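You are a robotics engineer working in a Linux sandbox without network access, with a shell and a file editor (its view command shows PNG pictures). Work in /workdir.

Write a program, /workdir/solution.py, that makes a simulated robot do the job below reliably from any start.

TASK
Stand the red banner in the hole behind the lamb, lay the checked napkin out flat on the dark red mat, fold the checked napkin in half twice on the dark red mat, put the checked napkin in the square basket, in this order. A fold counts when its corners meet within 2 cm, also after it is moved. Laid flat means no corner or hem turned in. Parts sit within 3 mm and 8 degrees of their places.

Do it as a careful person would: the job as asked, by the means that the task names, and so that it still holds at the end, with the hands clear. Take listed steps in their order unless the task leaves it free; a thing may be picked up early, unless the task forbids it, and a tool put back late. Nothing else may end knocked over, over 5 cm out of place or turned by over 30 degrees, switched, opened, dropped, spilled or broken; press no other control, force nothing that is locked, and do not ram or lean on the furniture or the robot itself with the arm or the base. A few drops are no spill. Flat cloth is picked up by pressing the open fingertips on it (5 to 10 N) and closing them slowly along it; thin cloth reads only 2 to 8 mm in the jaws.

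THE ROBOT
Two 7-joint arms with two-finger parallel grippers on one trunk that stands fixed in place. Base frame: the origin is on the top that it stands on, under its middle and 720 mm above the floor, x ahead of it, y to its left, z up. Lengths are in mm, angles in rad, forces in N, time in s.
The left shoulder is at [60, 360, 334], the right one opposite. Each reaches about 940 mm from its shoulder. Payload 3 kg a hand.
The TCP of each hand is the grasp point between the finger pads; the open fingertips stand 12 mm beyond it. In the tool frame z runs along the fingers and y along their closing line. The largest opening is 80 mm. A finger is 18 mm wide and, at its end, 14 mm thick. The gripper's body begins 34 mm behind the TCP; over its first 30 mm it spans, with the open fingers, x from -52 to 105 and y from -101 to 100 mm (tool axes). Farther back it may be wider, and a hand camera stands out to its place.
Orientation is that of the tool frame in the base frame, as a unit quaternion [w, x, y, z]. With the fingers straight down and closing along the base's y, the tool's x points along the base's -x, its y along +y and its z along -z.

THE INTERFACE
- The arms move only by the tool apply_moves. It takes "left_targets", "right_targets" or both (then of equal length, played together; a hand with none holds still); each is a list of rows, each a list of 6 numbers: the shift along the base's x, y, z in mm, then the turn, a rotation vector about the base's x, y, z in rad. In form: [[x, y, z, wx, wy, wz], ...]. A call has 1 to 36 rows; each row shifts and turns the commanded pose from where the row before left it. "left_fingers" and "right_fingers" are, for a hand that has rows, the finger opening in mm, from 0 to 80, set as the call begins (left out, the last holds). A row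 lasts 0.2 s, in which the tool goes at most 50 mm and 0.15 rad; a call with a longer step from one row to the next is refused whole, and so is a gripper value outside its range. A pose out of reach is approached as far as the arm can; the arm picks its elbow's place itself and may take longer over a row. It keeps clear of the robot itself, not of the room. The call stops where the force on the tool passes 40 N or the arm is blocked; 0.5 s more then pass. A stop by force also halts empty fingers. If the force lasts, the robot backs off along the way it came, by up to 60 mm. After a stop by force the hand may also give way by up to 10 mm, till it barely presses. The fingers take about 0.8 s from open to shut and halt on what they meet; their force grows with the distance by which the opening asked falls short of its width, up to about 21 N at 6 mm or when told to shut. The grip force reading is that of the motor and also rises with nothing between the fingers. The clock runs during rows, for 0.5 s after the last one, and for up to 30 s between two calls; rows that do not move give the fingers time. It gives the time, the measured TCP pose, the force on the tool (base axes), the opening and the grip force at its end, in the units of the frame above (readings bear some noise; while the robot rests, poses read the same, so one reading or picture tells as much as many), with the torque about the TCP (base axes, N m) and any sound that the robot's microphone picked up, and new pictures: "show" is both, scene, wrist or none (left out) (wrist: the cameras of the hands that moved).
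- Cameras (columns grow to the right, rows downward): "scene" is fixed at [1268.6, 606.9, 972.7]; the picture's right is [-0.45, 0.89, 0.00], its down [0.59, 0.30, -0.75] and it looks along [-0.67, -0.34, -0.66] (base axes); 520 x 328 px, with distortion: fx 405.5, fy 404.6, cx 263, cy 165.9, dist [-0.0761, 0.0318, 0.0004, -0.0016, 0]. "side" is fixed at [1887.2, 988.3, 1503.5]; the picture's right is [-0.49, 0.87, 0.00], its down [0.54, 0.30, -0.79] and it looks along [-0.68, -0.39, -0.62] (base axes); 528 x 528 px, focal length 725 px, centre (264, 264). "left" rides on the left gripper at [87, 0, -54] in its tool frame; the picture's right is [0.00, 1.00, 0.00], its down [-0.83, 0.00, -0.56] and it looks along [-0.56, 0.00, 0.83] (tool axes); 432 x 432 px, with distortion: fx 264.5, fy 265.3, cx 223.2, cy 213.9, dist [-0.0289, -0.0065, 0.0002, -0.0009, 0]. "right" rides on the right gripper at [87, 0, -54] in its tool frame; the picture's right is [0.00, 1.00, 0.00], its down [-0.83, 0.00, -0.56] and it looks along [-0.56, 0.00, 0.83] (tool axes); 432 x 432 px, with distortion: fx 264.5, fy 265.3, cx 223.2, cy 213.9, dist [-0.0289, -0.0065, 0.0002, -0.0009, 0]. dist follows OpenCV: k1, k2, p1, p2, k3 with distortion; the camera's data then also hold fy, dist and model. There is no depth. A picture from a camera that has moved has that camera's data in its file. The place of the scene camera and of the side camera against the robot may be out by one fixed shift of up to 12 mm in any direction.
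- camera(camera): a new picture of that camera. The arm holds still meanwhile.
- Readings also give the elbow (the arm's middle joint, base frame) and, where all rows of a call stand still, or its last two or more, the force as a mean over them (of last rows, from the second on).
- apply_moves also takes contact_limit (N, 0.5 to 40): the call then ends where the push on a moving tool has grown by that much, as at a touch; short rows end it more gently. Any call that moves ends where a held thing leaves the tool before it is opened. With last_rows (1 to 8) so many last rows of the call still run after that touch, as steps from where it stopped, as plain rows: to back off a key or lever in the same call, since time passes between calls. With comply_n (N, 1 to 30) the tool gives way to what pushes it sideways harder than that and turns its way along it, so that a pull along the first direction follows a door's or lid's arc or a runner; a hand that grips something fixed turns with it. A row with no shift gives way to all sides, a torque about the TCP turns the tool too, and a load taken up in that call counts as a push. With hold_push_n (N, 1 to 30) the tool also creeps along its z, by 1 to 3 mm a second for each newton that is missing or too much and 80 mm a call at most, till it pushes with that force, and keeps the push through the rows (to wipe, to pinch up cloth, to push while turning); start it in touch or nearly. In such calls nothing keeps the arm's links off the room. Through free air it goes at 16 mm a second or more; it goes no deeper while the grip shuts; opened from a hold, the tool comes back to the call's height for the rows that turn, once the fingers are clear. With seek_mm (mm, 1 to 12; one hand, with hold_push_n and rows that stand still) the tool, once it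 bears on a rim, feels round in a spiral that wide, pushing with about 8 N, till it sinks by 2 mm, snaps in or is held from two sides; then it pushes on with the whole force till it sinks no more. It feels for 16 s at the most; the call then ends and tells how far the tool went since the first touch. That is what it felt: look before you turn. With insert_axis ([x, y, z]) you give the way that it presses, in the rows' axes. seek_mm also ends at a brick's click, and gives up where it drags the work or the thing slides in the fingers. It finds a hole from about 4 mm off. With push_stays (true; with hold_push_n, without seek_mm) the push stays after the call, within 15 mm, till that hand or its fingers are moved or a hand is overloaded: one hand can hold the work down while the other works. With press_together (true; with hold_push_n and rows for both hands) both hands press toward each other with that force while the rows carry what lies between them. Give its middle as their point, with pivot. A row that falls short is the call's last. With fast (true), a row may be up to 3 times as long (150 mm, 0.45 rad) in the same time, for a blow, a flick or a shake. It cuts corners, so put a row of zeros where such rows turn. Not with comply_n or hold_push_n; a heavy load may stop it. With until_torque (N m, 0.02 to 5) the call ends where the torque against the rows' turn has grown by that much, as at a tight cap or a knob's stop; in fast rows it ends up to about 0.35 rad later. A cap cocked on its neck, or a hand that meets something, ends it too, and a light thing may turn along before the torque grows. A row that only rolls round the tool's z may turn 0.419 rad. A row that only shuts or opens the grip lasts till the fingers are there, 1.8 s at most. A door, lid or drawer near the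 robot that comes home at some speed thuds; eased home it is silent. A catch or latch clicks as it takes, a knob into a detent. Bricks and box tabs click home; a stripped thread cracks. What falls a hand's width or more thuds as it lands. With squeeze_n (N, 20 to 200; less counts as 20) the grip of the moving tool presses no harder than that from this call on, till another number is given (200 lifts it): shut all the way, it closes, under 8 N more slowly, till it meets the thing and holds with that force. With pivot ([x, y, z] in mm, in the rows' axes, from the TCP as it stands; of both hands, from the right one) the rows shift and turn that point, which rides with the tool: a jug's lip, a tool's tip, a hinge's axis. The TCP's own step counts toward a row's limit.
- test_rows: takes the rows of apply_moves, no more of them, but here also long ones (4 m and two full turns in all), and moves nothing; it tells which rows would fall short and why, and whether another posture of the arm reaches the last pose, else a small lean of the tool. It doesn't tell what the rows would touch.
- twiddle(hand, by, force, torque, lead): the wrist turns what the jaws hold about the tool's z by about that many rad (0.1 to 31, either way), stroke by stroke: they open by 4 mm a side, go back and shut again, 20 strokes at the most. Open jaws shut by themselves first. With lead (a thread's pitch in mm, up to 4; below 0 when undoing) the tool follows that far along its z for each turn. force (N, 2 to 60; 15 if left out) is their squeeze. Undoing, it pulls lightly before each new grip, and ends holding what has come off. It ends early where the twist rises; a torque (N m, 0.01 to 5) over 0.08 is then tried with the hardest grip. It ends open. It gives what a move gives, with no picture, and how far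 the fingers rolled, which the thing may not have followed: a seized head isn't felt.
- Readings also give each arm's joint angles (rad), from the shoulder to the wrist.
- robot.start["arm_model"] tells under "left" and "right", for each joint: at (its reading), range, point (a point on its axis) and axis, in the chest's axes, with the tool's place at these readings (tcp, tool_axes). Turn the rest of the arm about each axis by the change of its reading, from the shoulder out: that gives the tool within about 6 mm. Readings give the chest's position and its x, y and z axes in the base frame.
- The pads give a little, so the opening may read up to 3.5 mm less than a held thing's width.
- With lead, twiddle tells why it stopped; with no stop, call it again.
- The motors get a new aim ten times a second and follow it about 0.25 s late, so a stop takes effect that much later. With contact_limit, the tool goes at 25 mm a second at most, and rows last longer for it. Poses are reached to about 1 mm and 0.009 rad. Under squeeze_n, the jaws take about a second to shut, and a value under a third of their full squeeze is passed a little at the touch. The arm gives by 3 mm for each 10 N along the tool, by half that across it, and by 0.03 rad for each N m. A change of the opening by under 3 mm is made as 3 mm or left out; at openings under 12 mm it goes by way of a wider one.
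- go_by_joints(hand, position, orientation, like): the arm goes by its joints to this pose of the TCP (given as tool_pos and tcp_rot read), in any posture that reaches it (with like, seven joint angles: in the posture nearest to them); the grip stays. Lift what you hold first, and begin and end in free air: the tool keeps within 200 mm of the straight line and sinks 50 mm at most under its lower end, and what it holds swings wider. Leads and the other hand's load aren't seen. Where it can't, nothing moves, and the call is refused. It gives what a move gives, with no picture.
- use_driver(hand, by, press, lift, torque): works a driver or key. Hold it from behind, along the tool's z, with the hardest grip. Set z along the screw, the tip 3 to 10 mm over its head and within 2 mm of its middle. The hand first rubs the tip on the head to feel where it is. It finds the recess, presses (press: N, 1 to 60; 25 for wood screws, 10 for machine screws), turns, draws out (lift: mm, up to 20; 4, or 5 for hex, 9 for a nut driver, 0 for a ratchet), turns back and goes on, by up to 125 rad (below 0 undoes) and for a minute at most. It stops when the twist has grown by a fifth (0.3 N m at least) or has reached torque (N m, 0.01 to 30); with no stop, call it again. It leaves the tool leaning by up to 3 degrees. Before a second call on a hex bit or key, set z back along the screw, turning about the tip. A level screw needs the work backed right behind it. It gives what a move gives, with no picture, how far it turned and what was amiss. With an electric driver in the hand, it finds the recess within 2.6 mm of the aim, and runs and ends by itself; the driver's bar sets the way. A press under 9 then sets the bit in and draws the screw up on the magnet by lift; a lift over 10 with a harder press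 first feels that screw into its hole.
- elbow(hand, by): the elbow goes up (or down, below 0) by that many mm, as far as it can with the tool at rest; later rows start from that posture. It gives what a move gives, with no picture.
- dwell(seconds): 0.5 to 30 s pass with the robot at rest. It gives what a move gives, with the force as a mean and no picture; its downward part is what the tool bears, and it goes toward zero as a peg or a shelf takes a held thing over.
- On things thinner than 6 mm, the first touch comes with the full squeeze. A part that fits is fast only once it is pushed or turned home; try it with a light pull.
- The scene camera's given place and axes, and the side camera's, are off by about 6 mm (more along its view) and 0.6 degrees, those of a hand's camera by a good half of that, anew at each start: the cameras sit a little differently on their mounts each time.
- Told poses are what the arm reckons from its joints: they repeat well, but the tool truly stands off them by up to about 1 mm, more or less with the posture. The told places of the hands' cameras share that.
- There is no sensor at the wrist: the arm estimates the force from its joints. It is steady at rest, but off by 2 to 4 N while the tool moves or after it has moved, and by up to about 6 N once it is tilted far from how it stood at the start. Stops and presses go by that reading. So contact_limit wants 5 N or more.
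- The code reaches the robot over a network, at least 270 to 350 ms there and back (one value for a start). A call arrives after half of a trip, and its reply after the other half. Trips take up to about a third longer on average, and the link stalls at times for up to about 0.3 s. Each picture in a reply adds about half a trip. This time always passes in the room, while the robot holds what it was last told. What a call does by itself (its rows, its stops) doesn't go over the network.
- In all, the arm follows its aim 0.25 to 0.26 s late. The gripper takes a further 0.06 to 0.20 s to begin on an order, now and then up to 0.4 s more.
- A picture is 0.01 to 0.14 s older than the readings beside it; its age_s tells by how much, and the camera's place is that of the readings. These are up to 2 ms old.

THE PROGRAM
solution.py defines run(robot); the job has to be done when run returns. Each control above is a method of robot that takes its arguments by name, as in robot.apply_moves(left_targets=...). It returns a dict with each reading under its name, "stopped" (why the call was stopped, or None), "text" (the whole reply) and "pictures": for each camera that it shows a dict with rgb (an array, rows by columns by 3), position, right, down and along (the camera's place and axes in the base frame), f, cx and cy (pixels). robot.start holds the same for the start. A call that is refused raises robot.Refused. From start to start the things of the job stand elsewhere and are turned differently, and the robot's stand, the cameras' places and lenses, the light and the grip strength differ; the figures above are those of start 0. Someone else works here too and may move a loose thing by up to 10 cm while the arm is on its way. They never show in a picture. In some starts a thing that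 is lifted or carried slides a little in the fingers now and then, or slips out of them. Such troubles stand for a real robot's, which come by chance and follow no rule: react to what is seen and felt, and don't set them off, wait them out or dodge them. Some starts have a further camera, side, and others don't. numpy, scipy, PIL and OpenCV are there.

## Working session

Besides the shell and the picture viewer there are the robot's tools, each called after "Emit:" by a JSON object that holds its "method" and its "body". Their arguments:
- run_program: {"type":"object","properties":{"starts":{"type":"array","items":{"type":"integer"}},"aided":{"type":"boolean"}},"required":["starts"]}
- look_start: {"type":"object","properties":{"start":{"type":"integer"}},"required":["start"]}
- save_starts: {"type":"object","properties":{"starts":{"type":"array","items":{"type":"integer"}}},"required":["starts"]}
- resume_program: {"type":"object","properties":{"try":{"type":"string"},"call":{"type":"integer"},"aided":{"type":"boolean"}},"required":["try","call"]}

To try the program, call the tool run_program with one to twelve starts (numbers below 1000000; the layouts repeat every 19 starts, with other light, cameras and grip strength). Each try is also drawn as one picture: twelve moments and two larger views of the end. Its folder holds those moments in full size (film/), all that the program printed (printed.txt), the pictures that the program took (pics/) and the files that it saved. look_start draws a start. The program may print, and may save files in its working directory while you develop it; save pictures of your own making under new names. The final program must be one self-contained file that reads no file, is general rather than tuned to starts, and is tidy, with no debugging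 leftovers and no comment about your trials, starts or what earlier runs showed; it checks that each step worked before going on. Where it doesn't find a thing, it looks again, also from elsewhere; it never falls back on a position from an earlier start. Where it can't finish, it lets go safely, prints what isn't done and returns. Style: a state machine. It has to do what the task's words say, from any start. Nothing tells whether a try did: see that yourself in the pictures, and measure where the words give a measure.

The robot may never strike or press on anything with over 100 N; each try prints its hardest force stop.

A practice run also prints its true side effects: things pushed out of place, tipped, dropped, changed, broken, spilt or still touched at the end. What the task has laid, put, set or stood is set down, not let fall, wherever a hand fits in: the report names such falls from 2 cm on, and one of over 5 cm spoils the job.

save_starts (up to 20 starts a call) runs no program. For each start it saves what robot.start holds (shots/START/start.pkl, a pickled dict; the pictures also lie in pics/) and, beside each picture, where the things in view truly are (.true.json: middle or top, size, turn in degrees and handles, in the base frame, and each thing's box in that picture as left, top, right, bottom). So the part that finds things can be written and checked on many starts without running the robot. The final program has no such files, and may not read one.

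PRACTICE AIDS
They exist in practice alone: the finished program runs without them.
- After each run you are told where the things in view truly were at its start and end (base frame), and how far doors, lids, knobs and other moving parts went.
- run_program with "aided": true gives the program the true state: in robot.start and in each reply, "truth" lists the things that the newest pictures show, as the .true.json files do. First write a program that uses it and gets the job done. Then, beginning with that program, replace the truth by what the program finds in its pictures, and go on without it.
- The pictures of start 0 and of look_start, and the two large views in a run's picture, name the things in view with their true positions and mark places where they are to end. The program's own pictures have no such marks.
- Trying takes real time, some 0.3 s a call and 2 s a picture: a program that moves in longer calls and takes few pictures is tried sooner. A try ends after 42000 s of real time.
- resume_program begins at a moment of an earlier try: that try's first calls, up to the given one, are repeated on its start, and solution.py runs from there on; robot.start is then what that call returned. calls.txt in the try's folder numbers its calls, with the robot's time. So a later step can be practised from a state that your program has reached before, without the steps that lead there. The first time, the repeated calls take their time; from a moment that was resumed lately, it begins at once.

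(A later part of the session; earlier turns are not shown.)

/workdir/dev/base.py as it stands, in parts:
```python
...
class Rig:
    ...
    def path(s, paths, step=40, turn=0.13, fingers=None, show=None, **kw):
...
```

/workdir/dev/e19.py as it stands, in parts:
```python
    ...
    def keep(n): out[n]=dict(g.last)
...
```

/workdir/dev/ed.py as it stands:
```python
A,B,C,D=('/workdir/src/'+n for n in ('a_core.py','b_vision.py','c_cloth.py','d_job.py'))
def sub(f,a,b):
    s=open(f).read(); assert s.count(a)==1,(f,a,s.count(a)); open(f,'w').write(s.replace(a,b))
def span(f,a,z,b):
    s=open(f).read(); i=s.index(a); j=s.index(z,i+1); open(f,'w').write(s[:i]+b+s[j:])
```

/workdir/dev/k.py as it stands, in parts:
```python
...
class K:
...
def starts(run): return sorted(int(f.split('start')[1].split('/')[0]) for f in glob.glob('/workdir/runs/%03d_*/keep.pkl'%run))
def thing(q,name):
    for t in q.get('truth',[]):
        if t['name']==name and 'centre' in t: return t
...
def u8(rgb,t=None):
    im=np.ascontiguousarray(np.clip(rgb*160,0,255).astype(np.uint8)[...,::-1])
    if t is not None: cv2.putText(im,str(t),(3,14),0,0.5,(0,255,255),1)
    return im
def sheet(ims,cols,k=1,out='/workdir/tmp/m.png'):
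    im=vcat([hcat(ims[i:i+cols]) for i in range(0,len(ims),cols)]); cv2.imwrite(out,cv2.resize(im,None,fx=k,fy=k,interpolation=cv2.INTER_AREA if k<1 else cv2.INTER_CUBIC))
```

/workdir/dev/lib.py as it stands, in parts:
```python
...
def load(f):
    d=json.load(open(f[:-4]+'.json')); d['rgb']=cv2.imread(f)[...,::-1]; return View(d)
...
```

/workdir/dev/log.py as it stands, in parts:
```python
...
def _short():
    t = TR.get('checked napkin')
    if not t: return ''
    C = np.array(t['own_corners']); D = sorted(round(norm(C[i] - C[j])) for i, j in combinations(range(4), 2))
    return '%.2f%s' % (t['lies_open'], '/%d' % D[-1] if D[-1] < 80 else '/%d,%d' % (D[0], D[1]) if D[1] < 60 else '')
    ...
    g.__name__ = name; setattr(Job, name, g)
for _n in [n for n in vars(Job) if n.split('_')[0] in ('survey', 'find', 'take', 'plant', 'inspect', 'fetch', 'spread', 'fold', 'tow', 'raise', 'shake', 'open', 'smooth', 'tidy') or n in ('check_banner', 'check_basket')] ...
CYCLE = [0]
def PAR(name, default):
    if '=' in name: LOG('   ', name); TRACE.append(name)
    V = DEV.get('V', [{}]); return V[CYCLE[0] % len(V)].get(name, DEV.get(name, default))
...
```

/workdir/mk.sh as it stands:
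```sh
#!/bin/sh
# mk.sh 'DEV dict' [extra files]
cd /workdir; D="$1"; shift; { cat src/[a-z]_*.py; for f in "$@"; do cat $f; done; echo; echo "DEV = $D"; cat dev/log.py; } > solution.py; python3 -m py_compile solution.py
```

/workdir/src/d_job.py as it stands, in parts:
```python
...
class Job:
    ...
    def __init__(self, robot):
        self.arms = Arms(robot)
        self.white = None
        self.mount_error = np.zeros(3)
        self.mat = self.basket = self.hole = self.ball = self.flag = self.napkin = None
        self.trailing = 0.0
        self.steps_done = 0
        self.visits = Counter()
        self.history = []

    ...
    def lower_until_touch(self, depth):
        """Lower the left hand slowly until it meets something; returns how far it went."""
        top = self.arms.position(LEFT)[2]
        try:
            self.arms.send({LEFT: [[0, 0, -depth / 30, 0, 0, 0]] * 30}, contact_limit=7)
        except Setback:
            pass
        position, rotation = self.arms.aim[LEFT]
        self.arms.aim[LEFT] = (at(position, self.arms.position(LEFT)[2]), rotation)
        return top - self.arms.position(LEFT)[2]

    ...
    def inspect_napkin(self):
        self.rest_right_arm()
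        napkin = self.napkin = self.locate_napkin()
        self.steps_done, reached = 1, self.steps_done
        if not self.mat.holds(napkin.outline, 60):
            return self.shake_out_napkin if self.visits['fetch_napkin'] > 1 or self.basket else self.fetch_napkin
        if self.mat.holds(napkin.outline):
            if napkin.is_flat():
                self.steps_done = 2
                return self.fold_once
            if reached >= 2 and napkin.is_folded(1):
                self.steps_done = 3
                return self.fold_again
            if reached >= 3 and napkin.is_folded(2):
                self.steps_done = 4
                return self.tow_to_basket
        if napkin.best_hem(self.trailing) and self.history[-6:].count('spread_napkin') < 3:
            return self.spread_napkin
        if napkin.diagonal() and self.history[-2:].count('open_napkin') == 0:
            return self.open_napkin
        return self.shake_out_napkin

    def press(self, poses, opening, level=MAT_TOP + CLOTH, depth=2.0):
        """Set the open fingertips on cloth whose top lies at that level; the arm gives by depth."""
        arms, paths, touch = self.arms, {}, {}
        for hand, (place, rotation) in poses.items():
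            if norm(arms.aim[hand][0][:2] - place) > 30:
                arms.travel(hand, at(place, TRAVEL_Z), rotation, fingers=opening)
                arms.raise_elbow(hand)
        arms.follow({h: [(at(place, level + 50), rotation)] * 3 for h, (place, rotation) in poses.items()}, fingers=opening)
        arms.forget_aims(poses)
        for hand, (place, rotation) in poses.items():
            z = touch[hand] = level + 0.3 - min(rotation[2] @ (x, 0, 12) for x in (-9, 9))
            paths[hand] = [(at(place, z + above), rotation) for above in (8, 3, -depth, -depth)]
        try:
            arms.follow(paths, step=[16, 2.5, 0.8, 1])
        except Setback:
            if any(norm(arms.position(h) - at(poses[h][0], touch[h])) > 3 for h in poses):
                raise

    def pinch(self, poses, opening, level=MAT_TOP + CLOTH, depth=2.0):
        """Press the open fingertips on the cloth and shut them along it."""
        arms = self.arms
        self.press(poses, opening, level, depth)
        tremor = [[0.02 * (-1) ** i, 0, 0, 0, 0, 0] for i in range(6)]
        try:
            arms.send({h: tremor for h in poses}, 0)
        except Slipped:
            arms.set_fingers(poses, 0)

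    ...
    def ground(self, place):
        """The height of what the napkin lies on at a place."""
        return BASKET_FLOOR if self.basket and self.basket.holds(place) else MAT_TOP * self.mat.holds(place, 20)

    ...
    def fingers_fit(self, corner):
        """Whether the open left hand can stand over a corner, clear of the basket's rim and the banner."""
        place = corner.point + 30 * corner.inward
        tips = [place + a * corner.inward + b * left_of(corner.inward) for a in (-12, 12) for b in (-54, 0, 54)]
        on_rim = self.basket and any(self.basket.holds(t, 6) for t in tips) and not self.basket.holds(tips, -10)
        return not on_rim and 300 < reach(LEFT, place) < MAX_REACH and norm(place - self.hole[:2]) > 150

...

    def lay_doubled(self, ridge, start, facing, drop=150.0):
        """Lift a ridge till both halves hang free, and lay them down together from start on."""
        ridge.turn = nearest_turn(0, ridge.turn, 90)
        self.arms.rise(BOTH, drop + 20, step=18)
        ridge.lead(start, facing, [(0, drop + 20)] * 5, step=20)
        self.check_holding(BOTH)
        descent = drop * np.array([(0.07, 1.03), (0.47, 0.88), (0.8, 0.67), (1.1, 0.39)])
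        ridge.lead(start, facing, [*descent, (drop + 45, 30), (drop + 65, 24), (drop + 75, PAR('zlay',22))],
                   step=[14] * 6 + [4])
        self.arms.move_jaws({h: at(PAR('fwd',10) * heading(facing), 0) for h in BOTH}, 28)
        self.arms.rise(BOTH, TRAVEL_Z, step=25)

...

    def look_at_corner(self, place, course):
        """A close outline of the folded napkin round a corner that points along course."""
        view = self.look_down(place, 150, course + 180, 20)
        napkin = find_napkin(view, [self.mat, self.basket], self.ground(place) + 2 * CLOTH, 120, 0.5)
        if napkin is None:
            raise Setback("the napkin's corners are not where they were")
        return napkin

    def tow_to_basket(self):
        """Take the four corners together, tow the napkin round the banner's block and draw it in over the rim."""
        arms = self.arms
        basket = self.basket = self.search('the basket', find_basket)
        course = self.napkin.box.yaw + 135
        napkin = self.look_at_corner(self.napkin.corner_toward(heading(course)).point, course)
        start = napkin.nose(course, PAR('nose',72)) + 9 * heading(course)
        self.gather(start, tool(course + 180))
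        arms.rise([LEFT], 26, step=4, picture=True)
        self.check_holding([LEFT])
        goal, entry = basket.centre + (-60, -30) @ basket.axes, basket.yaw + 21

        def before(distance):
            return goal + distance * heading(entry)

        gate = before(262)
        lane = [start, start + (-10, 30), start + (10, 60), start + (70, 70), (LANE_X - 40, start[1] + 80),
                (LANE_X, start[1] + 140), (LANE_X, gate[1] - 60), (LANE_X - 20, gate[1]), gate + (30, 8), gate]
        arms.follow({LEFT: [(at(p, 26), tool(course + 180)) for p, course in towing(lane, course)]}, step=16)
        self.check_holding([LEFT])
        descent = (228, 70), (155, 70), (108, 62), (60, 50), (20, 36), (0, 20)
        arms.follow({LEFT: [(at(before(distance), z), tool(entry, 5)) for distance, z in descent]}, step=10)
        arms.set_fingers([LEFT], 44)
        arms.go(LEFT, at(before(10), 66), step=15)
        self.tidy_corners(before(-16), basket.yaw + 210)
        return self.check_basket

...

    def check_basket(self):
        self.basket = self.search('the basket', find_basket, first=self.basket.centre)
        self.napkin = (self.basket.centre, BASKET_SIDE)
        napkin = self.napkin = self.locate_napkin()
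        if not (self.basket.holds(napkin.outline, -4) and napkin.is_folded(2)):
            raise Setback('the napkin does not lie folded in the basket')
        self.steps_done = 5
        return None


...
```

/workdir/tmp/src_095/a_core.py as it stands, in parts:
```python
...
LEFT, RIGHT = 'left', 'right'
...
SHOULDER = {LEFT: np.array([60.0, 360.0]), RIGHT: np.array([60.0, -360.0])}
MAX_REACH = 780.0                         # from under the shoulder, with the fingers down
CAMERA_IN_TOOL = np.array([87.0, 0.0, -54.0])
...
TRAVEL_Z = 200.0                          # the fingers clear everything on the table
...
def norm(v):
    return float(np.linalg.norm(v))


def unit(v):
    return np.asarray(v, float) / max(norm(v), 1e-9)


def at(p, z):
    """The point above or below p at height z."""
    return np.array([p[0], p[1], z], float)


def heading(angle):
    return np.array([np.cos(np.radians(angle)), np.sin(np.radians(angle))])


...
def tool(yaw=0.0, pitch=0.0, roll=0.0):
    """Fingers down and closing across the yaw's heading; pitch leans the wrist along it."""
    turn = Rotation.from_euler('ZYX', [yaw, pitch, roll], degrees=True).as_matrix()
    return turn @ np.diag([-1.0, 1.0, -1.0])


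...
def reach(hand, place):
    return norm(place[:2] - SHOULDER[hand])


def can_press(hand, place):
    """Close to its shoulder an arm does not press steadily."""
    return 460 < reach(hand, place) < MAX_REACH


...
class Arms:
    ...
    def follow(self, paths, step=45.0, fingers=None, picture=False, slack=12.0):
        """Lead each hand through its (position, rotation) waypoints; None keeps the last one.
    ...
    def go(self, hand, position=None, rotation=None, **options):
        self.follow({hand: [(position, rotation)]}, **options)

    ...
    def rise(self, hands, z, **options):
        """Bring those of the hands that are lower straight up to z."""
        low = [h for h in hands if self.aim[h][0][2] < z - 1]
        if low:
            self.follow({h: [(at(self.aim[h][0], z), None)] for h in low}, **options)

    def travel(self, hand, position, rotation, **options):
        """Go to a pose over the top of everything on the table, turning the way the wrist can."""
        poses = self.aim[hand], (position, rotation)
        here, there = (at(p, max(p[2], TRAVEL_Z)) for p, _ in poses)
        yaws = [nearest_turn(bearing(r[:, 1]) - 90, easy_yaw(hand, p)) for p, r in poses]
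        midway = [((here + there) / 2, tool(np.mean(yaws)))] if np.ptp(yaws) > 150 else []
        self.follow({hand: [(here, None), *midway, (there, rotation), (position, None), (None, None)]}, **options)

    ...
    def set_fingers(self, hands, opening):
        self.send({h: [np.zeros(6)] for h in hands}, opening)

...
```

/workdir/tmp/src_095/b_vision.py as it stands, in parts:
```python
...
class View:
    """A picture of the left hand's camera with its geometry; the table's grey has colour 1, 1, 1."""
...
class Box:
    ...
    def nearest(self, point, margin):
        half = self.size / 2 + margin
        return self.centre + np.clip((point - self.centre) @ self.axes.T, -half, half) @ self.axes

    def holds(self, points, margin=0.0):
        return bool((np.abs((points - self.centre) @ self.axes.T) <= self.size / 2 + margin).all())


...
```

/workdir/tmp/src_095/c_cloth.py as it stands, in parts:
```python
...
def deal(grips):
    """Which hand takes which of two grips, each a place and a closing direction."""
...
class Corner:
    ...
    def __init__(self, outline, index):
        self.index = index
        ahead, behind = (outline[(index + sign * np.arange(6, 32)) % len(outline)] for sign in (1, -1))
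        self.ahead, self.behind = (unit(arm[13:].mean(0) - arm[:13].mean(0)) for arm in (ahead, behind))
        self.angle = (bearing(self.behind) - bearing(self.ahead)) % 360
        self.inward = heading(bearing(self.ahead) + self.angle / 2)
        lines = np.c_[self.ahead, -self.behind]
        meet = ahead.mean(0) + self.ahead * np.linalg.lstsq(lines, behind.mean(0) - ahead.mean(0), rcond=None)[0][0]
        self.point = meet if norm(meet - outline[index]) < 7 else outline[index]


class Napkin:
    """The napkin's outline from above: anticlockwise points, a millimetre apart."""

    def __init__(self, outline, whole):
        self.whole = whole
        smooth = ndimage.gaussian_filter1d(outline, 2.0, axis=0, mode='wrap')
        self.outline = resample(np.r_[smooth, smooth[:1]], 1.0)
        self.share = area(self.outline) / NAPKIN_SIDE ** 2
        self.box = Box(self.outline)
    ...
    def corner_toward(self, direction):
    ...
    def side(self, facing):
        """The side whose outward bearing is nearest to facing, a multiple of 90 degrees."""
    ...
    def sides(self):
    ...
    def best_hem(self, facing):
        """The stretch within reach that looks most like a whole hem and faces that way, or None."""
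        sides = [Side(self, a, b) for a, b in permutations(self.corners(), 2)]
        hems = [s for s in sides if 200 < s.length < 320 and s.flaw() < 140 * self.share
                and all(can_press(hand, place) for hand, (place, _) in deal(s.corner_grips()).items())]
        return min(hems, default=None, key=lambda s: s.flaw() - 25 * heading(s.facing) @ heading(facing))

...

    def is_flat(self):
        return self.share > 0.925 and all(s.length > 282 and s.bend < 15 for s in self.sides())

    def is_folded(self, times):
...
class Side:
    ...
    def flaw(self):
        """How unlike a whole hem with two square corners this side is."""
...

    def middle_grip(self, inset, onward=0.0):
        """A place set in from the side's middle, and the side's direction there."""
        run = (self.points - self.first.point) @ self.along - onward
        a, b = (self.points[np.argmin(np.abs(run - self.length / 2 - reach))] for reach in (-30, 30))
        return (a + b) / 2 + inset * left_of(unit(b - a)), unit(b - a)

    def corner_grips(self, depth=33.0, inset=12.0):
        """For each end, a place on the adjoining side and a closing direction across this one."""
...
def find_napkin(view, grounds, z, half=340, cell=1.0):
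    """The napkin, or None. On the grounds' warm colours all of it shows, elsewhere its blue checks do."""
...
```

```bash
cd /workdir; cat dev/x28.py; grep -v "nap\|seen" runs/093*/log.txt | cut -c1-110 | head -40; python3 - <<'E'
import pickle
k=pickle.load(open('runs/095_start188/keep.pkl','rb'))[3]
for n,st,q in k[-6:]: print(n,q['left_tool_pos'],q['left_joint angles'],q['left_elbow'])
E
```

```text
def exp(self):
    arms = self.arms; STATE[0]='x'
    course=208; out=heading(course); side=heading(course+90); O=np.array(DEV.get('O',(300,378.)))
    def CC():
        return np.array(TR['checked napkin']['own_corners'])
    def say(tag):
        arms.go(LEFT, picture=True); C=CC(); A=np.array([at(out,0),at(side,0),UP])
        print('%s w%.0f Q%d top%d '%(tag,arms.opening(LEFT),max(norm(C[i]-C[j]) for i,j in combinations(range(4),2)),TR['checked napkin']['top_z'])+''.join('(%d,%d,%d)'%tuple(A@(C[i]-at(O,0))) for i in (0,3,2,1)))
    say('start'); R=tool(course-180,5)
    for op,*a in DEV['T']:
        if op=='t':
            bite,w,tug=a
            C=CC()[:,:2]; place=out*((C@out).max()-bite)+side*((C@side).max()+(C@side).min())/2
            arms.follow({LEFT:[(at(place,60),R)]*3},fingers=48)
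            self.press({LEFT:(place,R)},BASKET_FLOOR,-0.3)
            arms.follow({LEFT:[(None,None)]*4},fingers=w)
            if tug: arms.shift({LEFT:at(tug*out,2)},step=3)
            with suppress(Slipped): arms.follow({LEFT:[(None,None)]*3},fingers=30)
            arms.rise([LEFT],66,step=15)
        else:
            w,path=a
            arms.follow({LEFT:[(at(O+path[0][0]*out,66),R)]*4},fingers=w)
            arms.follow({LEFT:[(at(O+u*out,z),R) for u,z in path]+[(None,None)]},step=4)
            arms.rise([LEFT],66,step=15)
        say(op+str(a).replace(' ',''))
    arms.go(LEFT, at(O-70*out, 140), tool(28, 20), step=15); say('end')
  #1 t306 l [309.6, 382.4, 65.4] F[-1, 0, 1] w44.5 
      plaster lamb [267.0, 217.0, 40.0] -179.0 0 [0.0, 80.0]
      easter banner [335.0, 204.0, 71.0] -30.0 4 [1.0, 141.0]
      square basket [361.0, 413.0, 15.0] -90.0 0 [0.0, 30.0]
      banner block [383.0, 232.0, 12.0] -73.0 0 [0.0, 24.0]
      dark red mat [424.0, -152.0, 2.0] -92.0 0 [0.0, 4.0]
  #2 t308 l [330.0, 394.5, 66.4] F[-1, 2, 2] w14.4 
  #3 t311 l [330.9, 394.3, 22.3] F[0, -2, 0] w14.4 
  #4 t312 l [330.3, 394.3, 66.7] F[0, -2, 1] w14.4 
  #5 t314 l [330.4, 394.2, 66.4] F[0, -2, 1] w14.4 
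  #6 t315 l [312.7, 385.2, 66.2] F[1, 0, 2] w14.4 
  #7 t319 l [313.0, 384.5, 22.1] F[-1, 0, 2] w14.4 
  #8 t320 l [312.4, 384.9, 66.3] F[0, 0, 0] w14.4 
  #9 t321 l [312.6, 384.7, 66.1] F[0, 0, 0] w14.4 
  #10 t323 l [306.4, 381.8, 66.0] F[-1, 0, 0] w14.4 
  #11 t327 l [297.6, 376.1, 22.6] F[1, 0, 0] w14.4 
  #12 t328 l [297.1, 375.6, 66.5] F[-1, -1, 2] w14.4 
  #13 t329 l [297.2, 375.7, 66.3] F[-1, -1, 2] w14.4 
  #14 t331 l [295.3, 374.9, 66.3] F[-1, 0, 3] w0.0 
  #15 t335 l [285.5, 369.3, 22.8] F[-2, -1, 2] w0.0 
  #16 t336 l [286.5, 369.7, 55.4] F[-1, -1, 2] w0.0  left hand out of reach, approached as far as the arm can:
  #17 t338 l [286.6, 369.9, 55.4] F[-1, -1, 2] w0.0 
  #18 t339 l [291.3, 364.8, 49.8] F[0, -2, 1] w48.3 
  #19 t340 l [291.3, 364.8, 49.8] F[0, -2, 1] w48.3 
  #20 t343 l [290.8, 364.7, 18.1] F[0, 0, 0] w48.3 
  #21 t346 l [290.7, 364.5, 18.3] F[0, 0, 2] w2.3 
  #22 t347 l [290.7, 364.6, 18.3] F[0, 0, 1] w30.4 
  #23 t349 l [291.6, 364.6, 65.5] F[-1, -2, 2] w30.4 
  #24 t350 l [291.7, 364.7, 65.4] F[-1, -2, 2] w30.4 
  #25 t352 l [308.4, 382.7, 65.4] F[0, -1, 3] w14.4 
  #26 t356 l [308.5, 382.3, 21.9] F[2, 0, 4] w14.4 
  #27 t357 l [308.0, 382.3, 65.7] F[-2, 0, 1] w14.4 
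  #28 t358 l [308.1, 382.3, 65.6] F[-2, 0, 1] w14.4 
  #29 t360 l [299.7, 377.7, 65.4] F[-1, -1, 0] w0.0 
  #30 t364 l [287.7, 371.5, 22.0] F[0, 0, 2] w0.0 
  #31 t365 l [287.9, 371.1, 59.1] F[-1, -1, 2] w0.0  left hand out of reach, approached as far as the arm can:
  #32 t366 l [288.0, 371.1, 59.1] F[-1, -1, 2] w0.0 
  #33 t369 l [362.1, 410.7, 133.6] F[1, 0, 2] w0.0 
  #34 t370 l [362.6, 410.9, 133.4] F[1, 0, 2] w0.0 
118 [508.1, -19.7, 67.9] [0.489, 0.695, 0.248, 1.747, -0.208, 1.082, 0.037] [282.9, 217.8, 525.0]
124 [477.2, 2.3, 26.7] [0.485, 0.578, 0.195, 2.176, -0.267, 0.412, 0.099] [264.9, 234.1, 555.1]
132 [294.7, 380.7, 76.5] [1.986, 1.101, -1.468, 3.033, 1.571, 1.169, -0.485] [20.1, 66.1, 469.1]
138 [601.6, -55.3, 211.3] [0.267, 0.761, 0.485, 1.309, -0.136, 1.391, 0.717] [311.0, 250.9, 512.9]
139 [482.3, 325.5, 425.9] [-0.3, -0.033, 0.354, 1.827, 0.047, 1.934, 0.054] [132.0, 352.0, 652.0]
140 [412.5, 367.5, 212.2] [-0.304, -0.237, 0.29, 2.616, 0.063, 1.061, -0.072] [70.0, 338.2, 660.0]
```

```bash
cd /workdir; ls runs/095_start188/film | tail -4; python3 - <<'E'
import sys; sys.path.insert(0,'dev')
from k import *
ims=[]
for r,s in ((95,182),(95,188)):
    k=K(r,s); ims+= [u8(View(q,k.white,k.err).rgb,'%d %d'%(s,n)) for n,st,q in (k.keep[-4],k.keep[-1])]
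sheet(ims,4,0.85)
E
```

```text
08_247s.png
09_308s.png
10_363s.png
11_432s.png
```

View /workdir/tmp/m.png

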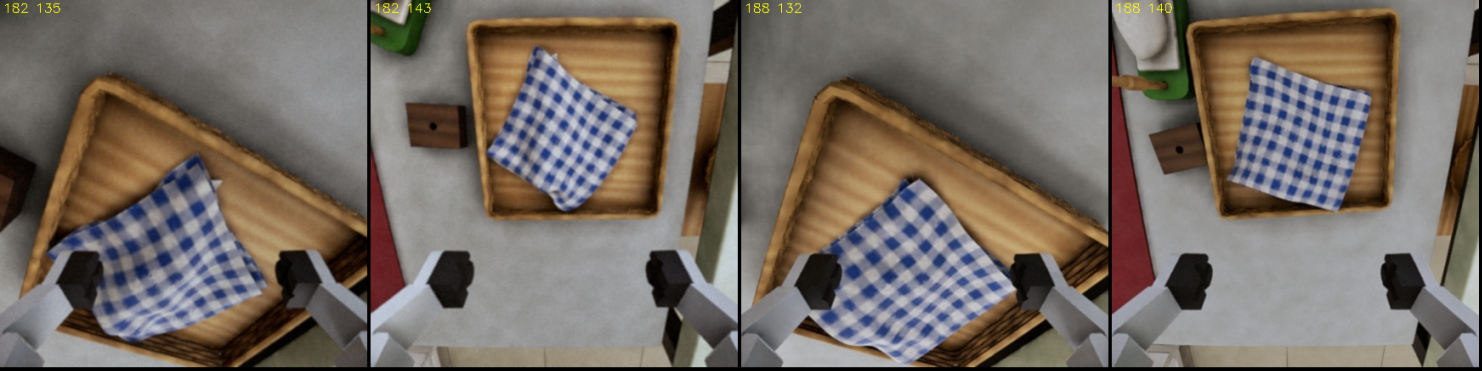

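```bash
cd /workdir; python3 - <<'E'
import sys; sys.path.insert(0,'dev')
from k import *
H={}
for run in range(60,96):
  for s in starts(run):
    if s%19 in H: continue
    try: k=K(run,s)
    except Exception: continue
    for n,st,q in k.keep:
        if st=='check_banner' and thing(q,'plaster lamb') and thing(q,'easter banner'): H[s%19]=(thing(q,'plaster lamb'),thing(q,'easter banner'))
print(H[0][0])
for l in sorted(H): print(l,H[l][0]['centre'][:2],H[l][0]['yaw'],H[l][1]['centre'][:2],end=' | ')
E
python3 -c "
import cv2
im=cv2.imread('/workdir/start0/pics/000_side.png'); a=cv2.imread('/workdir/start0/pics/000_scene.png')
import glob
f=sorted(glob.glob('/workdir/runs/093*/film/*.png')); print(len(f)); b=cv2.imread(f[7]); print(b.shape); cv2.imwrite('/workdir/tmp/m.png',b)"
```

```text
{'name': 'plaster lamb', 'centre': [226.0, 231.0, 40.0], 'size': [120.0, 56.0, 80.0], 'yaw': 152.0, 'tilt': 0, 'foot_top_z': [0.0, 80.0]}
0 [226.0, 231.0] 152.0 [288.0, 195.0] | 1 [292.0, 217.0] 162.0 [358.0, 190.0] | 2 [277.0, 204.0] -178.0 [346.0, 193.0] | 3 [225.0, 224.0] 161.0 [290.0, 196.0] | 4 [275.0, 246.0] 169.0 [344.0, 227.0] | 5 [269.0, 225.0] 163.0 [333.0, 196.0] | 6 [268.0, 437.0] 177.0 [340.0, 441.0] | 7 [273.0, 198.0] 173.0 [339.0, 176.0] | 8 [288.0, 199.0] 172.0 [356.0, 179.0] | 9 [278.0, 444.0] 171.0 [348.0, 446.0] | 10 [241.0, 214.0] 162.0 [307.0, 186.0] | 11 [214.0, 226.0] 154.0 [275.0, 189.0] | 12 [257.0, 238.0] 166.0 [325.0, 214.0] | 13 [285.0, 226.0] -171.0 [354.0, 223.0] | 14 [251.0, 217.0] -159.0 [316.0, 219.0] | 15 [286.0, 211.0] -159.0 [352.0, 216.0] | 16 [229.0, 228.0] -163.0 [294.0, 226.0] | 17 [267.0, 217.0] -179.0 [335.0, 203.0] | 18 [270.0, 226.0] 153.0 [333.0, 193.0] | 12
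(400, 640, 3)
```

View /workdir/tmp/m.png

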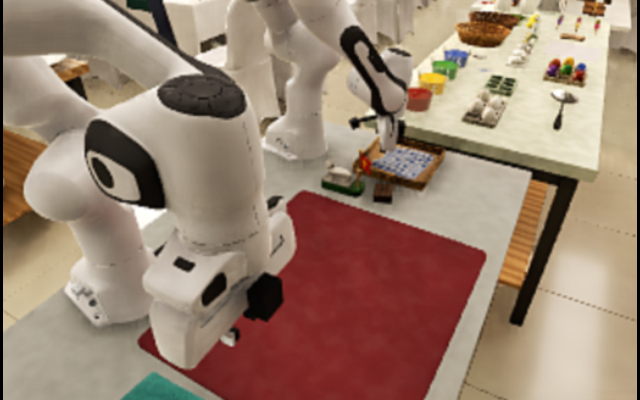

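```bash
cd /workdir/dev; PYTHONPATH=. python3 - <<'E'
from ed import *
sub(A,'''MAX_REACH = 780.0                         # from under the shoulder, with the fingers down''','''MIN_REACH, MAX_REACH = 300.0, 780.0       # from under the shoulder, with the fingers down''')
sub(A,'''def can_press(''','''def overhead(hand, place, z):
    """The point at height z that a hand can reach and that is most nearly over a place."""
    return at(SHOULDER[hand] + max(reach(hand, place), MIN_REACH + 20) * unit(place[:2] - SHOULDER[hand]), z)


def can_press(''')
sub(A,'''        """Bring those of the hands that are lower straight up to z."""''','''        """Bring those of the hands that are lower up to z."""''')
sub(A,"self.follow({h: [(at(self.aim[h][0], z), None)] for h in low}, **options)","""self.follow({h: [(at(self.aim[h][0], np.clip(45, self.aim[h][0][2], z)), None),
                             (overhead(h, self.aim[h][0], z), None)] for h in low}, **options)""")
sub(A,"here, there = (at(p, max(p[2], TRAVEL_Z)) for p, _ in poses)","here, there = (p if p[2] > TRAVEL_Z else overhead(hand, p, TRAVEL_Z) for p, _ in poses)")
sub(D,"300 < reach(LEFT, place) < MAX_REACH","MIN_REACH + 20 < reach(LEFT, place) < MAX_REACH")
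sub(D,"norm(arms.aim[hand][0][:2] - place) > 30:","norm(arms.aim[hand][0] - at(place, 50)) > 120:")
sub(D,"[(at(place, level + 50), rotation)] * 3","[(at(place, level + 45), rotation)] * 3")
sub(D,'''        except Slipped:
            arms.set_fingers(poses, 0)''','''        except Setback:
            arms.set_fingers(poses, 0)''')
span(D,"    def look_at_corner(","        napkin = find_napkin(view, [self.mat, self.basket], self.ground",'''    def look_at_corner(self, place, yaw, move):
        """A close outline of the folded napkin round a corner, with the hand behind it."""
        rotation = tool(yaw, 20)
        move(LEFT, at(place, 150) - rotation @ CAMERA_IN_TOOL, rotation, fingers=80)
        self.arms.go(LEFT, picture=True)
        view = self.view()
''')
span(D,"        napkin = self.look_at_corner(self.napkin.corner_toward","        start = napkin.nose",'''        place = self.napkin.corner_toward(heading(course)).point
        napkin = self.look_at_corner(place, course + 180, arms.travel)
        if PAR('mt',1):
            napkin = self.nip_corners(napkin, course, course + 180)
''')
sub(D,"(-60, -30) @ basket.axes","(PAR('gx',-52), -28) @ basket.axes")
span(D,"        arms.go(LEFT, at(before(10), 66), step=15)","    def check_basket",'''        arms.go(LEFT, at(before(10), 60), step=15)
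        place, course = before(-20), basket.yaw + 207
        for _ in range(PAR('n',2)):
            self.pat_corners(place, course, entry)
            napkin = self.nip_corners(self.look_at_corner(place, entry, arms.go), course, entry)
            place = napkin.tips(course)[0]
        return self.check_basket

    def pat_corners(self, place, course, yaw):
        """Pat down the four corners that the grip has left standing, from behind toward their tips."""
        arms, rotation, level = self.arms, tool(yaw, 5), self.ground(place)
        arms.follow({LEFT: [(at(place - 45 * heading(course), 66), rotation)] * 3}, fingers=14)
        pats = (45, 25), (45, 17), (45, 45), (28, 45), (28, 25), (28, 17), (28, 36), (20, 36), (10, 17), (10, 17), (14, 42)
        arms.follow({LEFT: [(at(place - behind * heading(course), level + z), None) for behind, z in pats]},
                    step=[4 if z < 20 else 12 for _, z in pats])

    def nip_corners(self, napkin, course, yaw):
        """Push the tips of the four corners onto one another from both sides; returns the new outline."""
        tips, across = napkin.tips(course), heading(course + 90)
        aside = (tips - tips[0]) @ across
        PAR('s%d=' % np.ptp(aside) + _short(), 0)
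        tip = tips[0] + across * (aside.max() + aside.min()) / 2
        place = tip - PAR('bite',8) * heading(course)
        if self.basket.holds(place):
            place = self.basket.nearest(place, (-41, -60))
        self.pinch({LEFT: (place, tool(yaw, 5))}, 46, self.ground(place), depth=-0.3)
        with suppress(Slipped):
            self.arms.set_fingers([LEFT], 30)
        self.arms.go(LEFT, at(place, 48), step=15)
        napkin = self.look_at_corner(place, yaw, self.arms.go)
        PAR('n%d=' % np.ptp(napkin.tips(course) @ across) + _short(), 0)
        return napkin

''')
E
cd ..; ./mk.sh "{'first':190,'R':[{'bite':8},{'bite':14},{'bite':8,'mt':0}]}"
```

```text
(no output)
```

```bash
cd /workdir/dev; PYTHONPATH=. python3 - <<'E'
from ed import *
sub(C,'''        self.point = meet if norm(meet - outline[index]) < 7 else outline[index]
''','''        self.point = meet if norm(meet - outline[index]) < 7 else outline[index]
        self.ideal = self.hems(outline, 22, 70)[2]
        self.blunt = float(((outline - self.ideal) @ self.inward).min())

    def hems(self, outline, near, far):
        """The directions of the two hems between those distances from the corner, and where their lines meet."""
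        arms = [outline[(self.index + sign * np.arange(near, far)) % len(outline)] for sign in (1, -1)]
        ahead, behind = (unit(outer.mean(0) - inner.mean(0)) for inner, outer in (np.split(arm, 2) for arm in arms))
        run = np.linalg.lstsq(np.c_[ahead, -behind], arms[1].mean(0) - arms[0].mean(0), rcond=None)[0][0]
        return ahead, behind, arms[0].mean(0) + run * ahead
''')
span(C,"        ahead, behind = (outline[(index + sign","        self.angle =","        self.ahead, self.behind, meet = self.hems(outline, 6, 32)\n")
span(C,"        lines = np.c_[self.ahead","        self.point =","")
sub(C,'''    def is_flat(self):
        return self.share > 0.925 and all(s.length > 282 and s.bend < 15 for s in self.sides())
''','''    def bluntest_corner(self):
        return max((side.first for side in self.sides()), key=lambda corner: corner.blunt)

    def is_taut(self):
        return self.share > 0.93 and all(s.length > 280 and s.bend < 16 for s in self.sides())

    def is_flat(self):
        return self.is_taut() and self.bluntest_corner().blunt < 11.5
''')
sub(D,'''        if napkin.best_hem(self.trailing) and self.history''','''        last = self.history[-2]
        if last == 'spread_napkin' and napkin.share > 0.78 and napkin.side(self.trailing + 180).in_reach():
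            return self.smooth_napkin
        if last == 'smooth_napkin' and napkin.share > 0.92 and napkin.bluntest_corner().blunt > 7:
            return self.stroke_corner
        if napkin.best_hem(self.trailing) and self.history''')
sub(C,'''        hems = [s for s in sides if 200 < s.length < 320 and s.flaw() < 140 * self.share
                and all(can_press(hand, place) for hand, (place, _) in deal(s.corner_grips()).items())]
''','''        hems = [s for s in sides if 200 < s.length < 320 and s.flaw() < 140 * self.share and s.in_reach()]
''')
sub(C,'''    def middle_grip(''','''    def in_reach(self):
        return all(can_press(hand, place) for hand, (place, _) in deal(self.corner_grips()).items())

    def middle_grip(''')
sub(D,'''    def lay_doubled(self''','''    def stroke_corner(self):
        """Brush a corner that stands up or is turned in outward with the shut fingers."""
        corner = self.napkin.bluntest_corner()
        stroke = [at(corner.ideal + inset * corner.inward, z) for inset, z in ((55, 26), (50, 21), (10, 21), (10, 60))]
        self.arms.travel(RIGHT, at(stroke[0], 50), tool(90, -15), fingers=0)
        self.arms.follow({RIGHT: [(point, None) for point in stroke]}, step=4)
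        return self.inspect_napkin

    def lay_doubled(self''')
E
cd ..; sed -i "s/'smooth', 'tidy')/'smooth', 'tidy', 'stroke')/" dev/log.py
python3 - <<'E'
import sys; sys.path.insert(0,'dev')
from k import *
out=[]
for run in range(78,99):
  for s in starts(run):
    k=K(run,s)
    for n,st,q in k.keep:
        t=thing(q,'checked napkin')
        if st!='inspect_napkin' or not t or t['lies_open']<0.94: continue
        N=find_napkin(View(q,k.white,k.err),[k.mat],5.3)
        if not N or not N.whole: continue
        S=N.sides(); out.append((t['lies_open'],N.share,min(x.length for x in S),*[x.bend for x in S],N.is_flat()))
out=np.array(out)
np.set_printoptions(precision=3)
for v in np.unique(out[:,0]):
    o=out[out[:,0]==v]; print(v,len(o),'flat',int(o[:,-1].sum()),'share',np.percentile(o[:,1],[0,50,100]),'len',np.percentile(o[:,2],[0,50,100]).round(),'bend',[np.percentile(o[:,i],[50,90,100]).round().tolist() for i in (3,4,5,6)])
E
```

```text
0.95 2 flat 0 share [0.928 0.931 0.933] len [274. 274. 274.] bend [[12.0, 12.0, 12.0], [8.0, 9.0, 9.0], [7.0, 7.0, 7.0], [5.0, 6.0, 6.0]]
0.96 5 flat 0 share [0.907 0.923 0.93 ] len [276. 285. 287.] bend [[18.0, 20.0, 21.0], [10.0, 13.0, 14.0], [7.0, 8.0, 8.0], [9.0, 12.0, 13.0]]
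0.97 8 flat 3 share [0.923 0.935 0.94 ] len [285. 290. 291.] bend [[7.0, 15.0, 21.0], [11.0, 12.0, 13.0], [7.0, 11.0, 12.0], [11.0, 16.0, 18.0]]
0.98 7 flat 1 share [0.94  0.944 0.945] len [288. 294. 295.] bend [[21.0, 23.0, 23.0], [10.0, 12.0, 12.0], [8.0, 9.0, 9.0], [8.0, 9.0, 10.0]]
0.99 25 flat 16 share [0.915 0.949 0.965] len [277. 291. 296.] bend [[9.0, 20.0, 22.0], [10.0, 14.0, 20.0], [8.0, 10.0, 13.0], [7.0, 9.0, 9.0]]
1.0 42 flat 35 share [0.929 0.957 0.971] len [281. 294. 297.] bend [[8.0, 9.0, 19.0], [11.0, 13.0, 18.0], [8.0, 10.0, 15.0], [6.0, 8.0, 10.0]]
```

```bash
cd /workdir/dev; PYTHONPATH=. python3 - <<'E'
from ed import *
x='''        last = self.history[-2]
        if last == 'spread_napkin' and napkin.share > 0.78 and napkin.side(self.trailing + 180).in_reach():
            return self.smooth_napkin
'''
sub(D,x,'')
sub(D,"        if self.mat.holds(napkin.outline):\n",x+"        if self.mat.holds(napkin.outline):\n")
sub(D,"self.history = []","self.history = ['start']")
sub(C,"self.share > 0.93 and all(s.length > 280 and s.bend < 16","self.share > 0.92 and all(s.length > 278 and s.bend < 18")
E
cd ..; ./mk.sh "{'first':190,'R':[{'bite':8},{'bite':14},{'bite':8,'mt':0}]}"
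```

```text
(no output)
```

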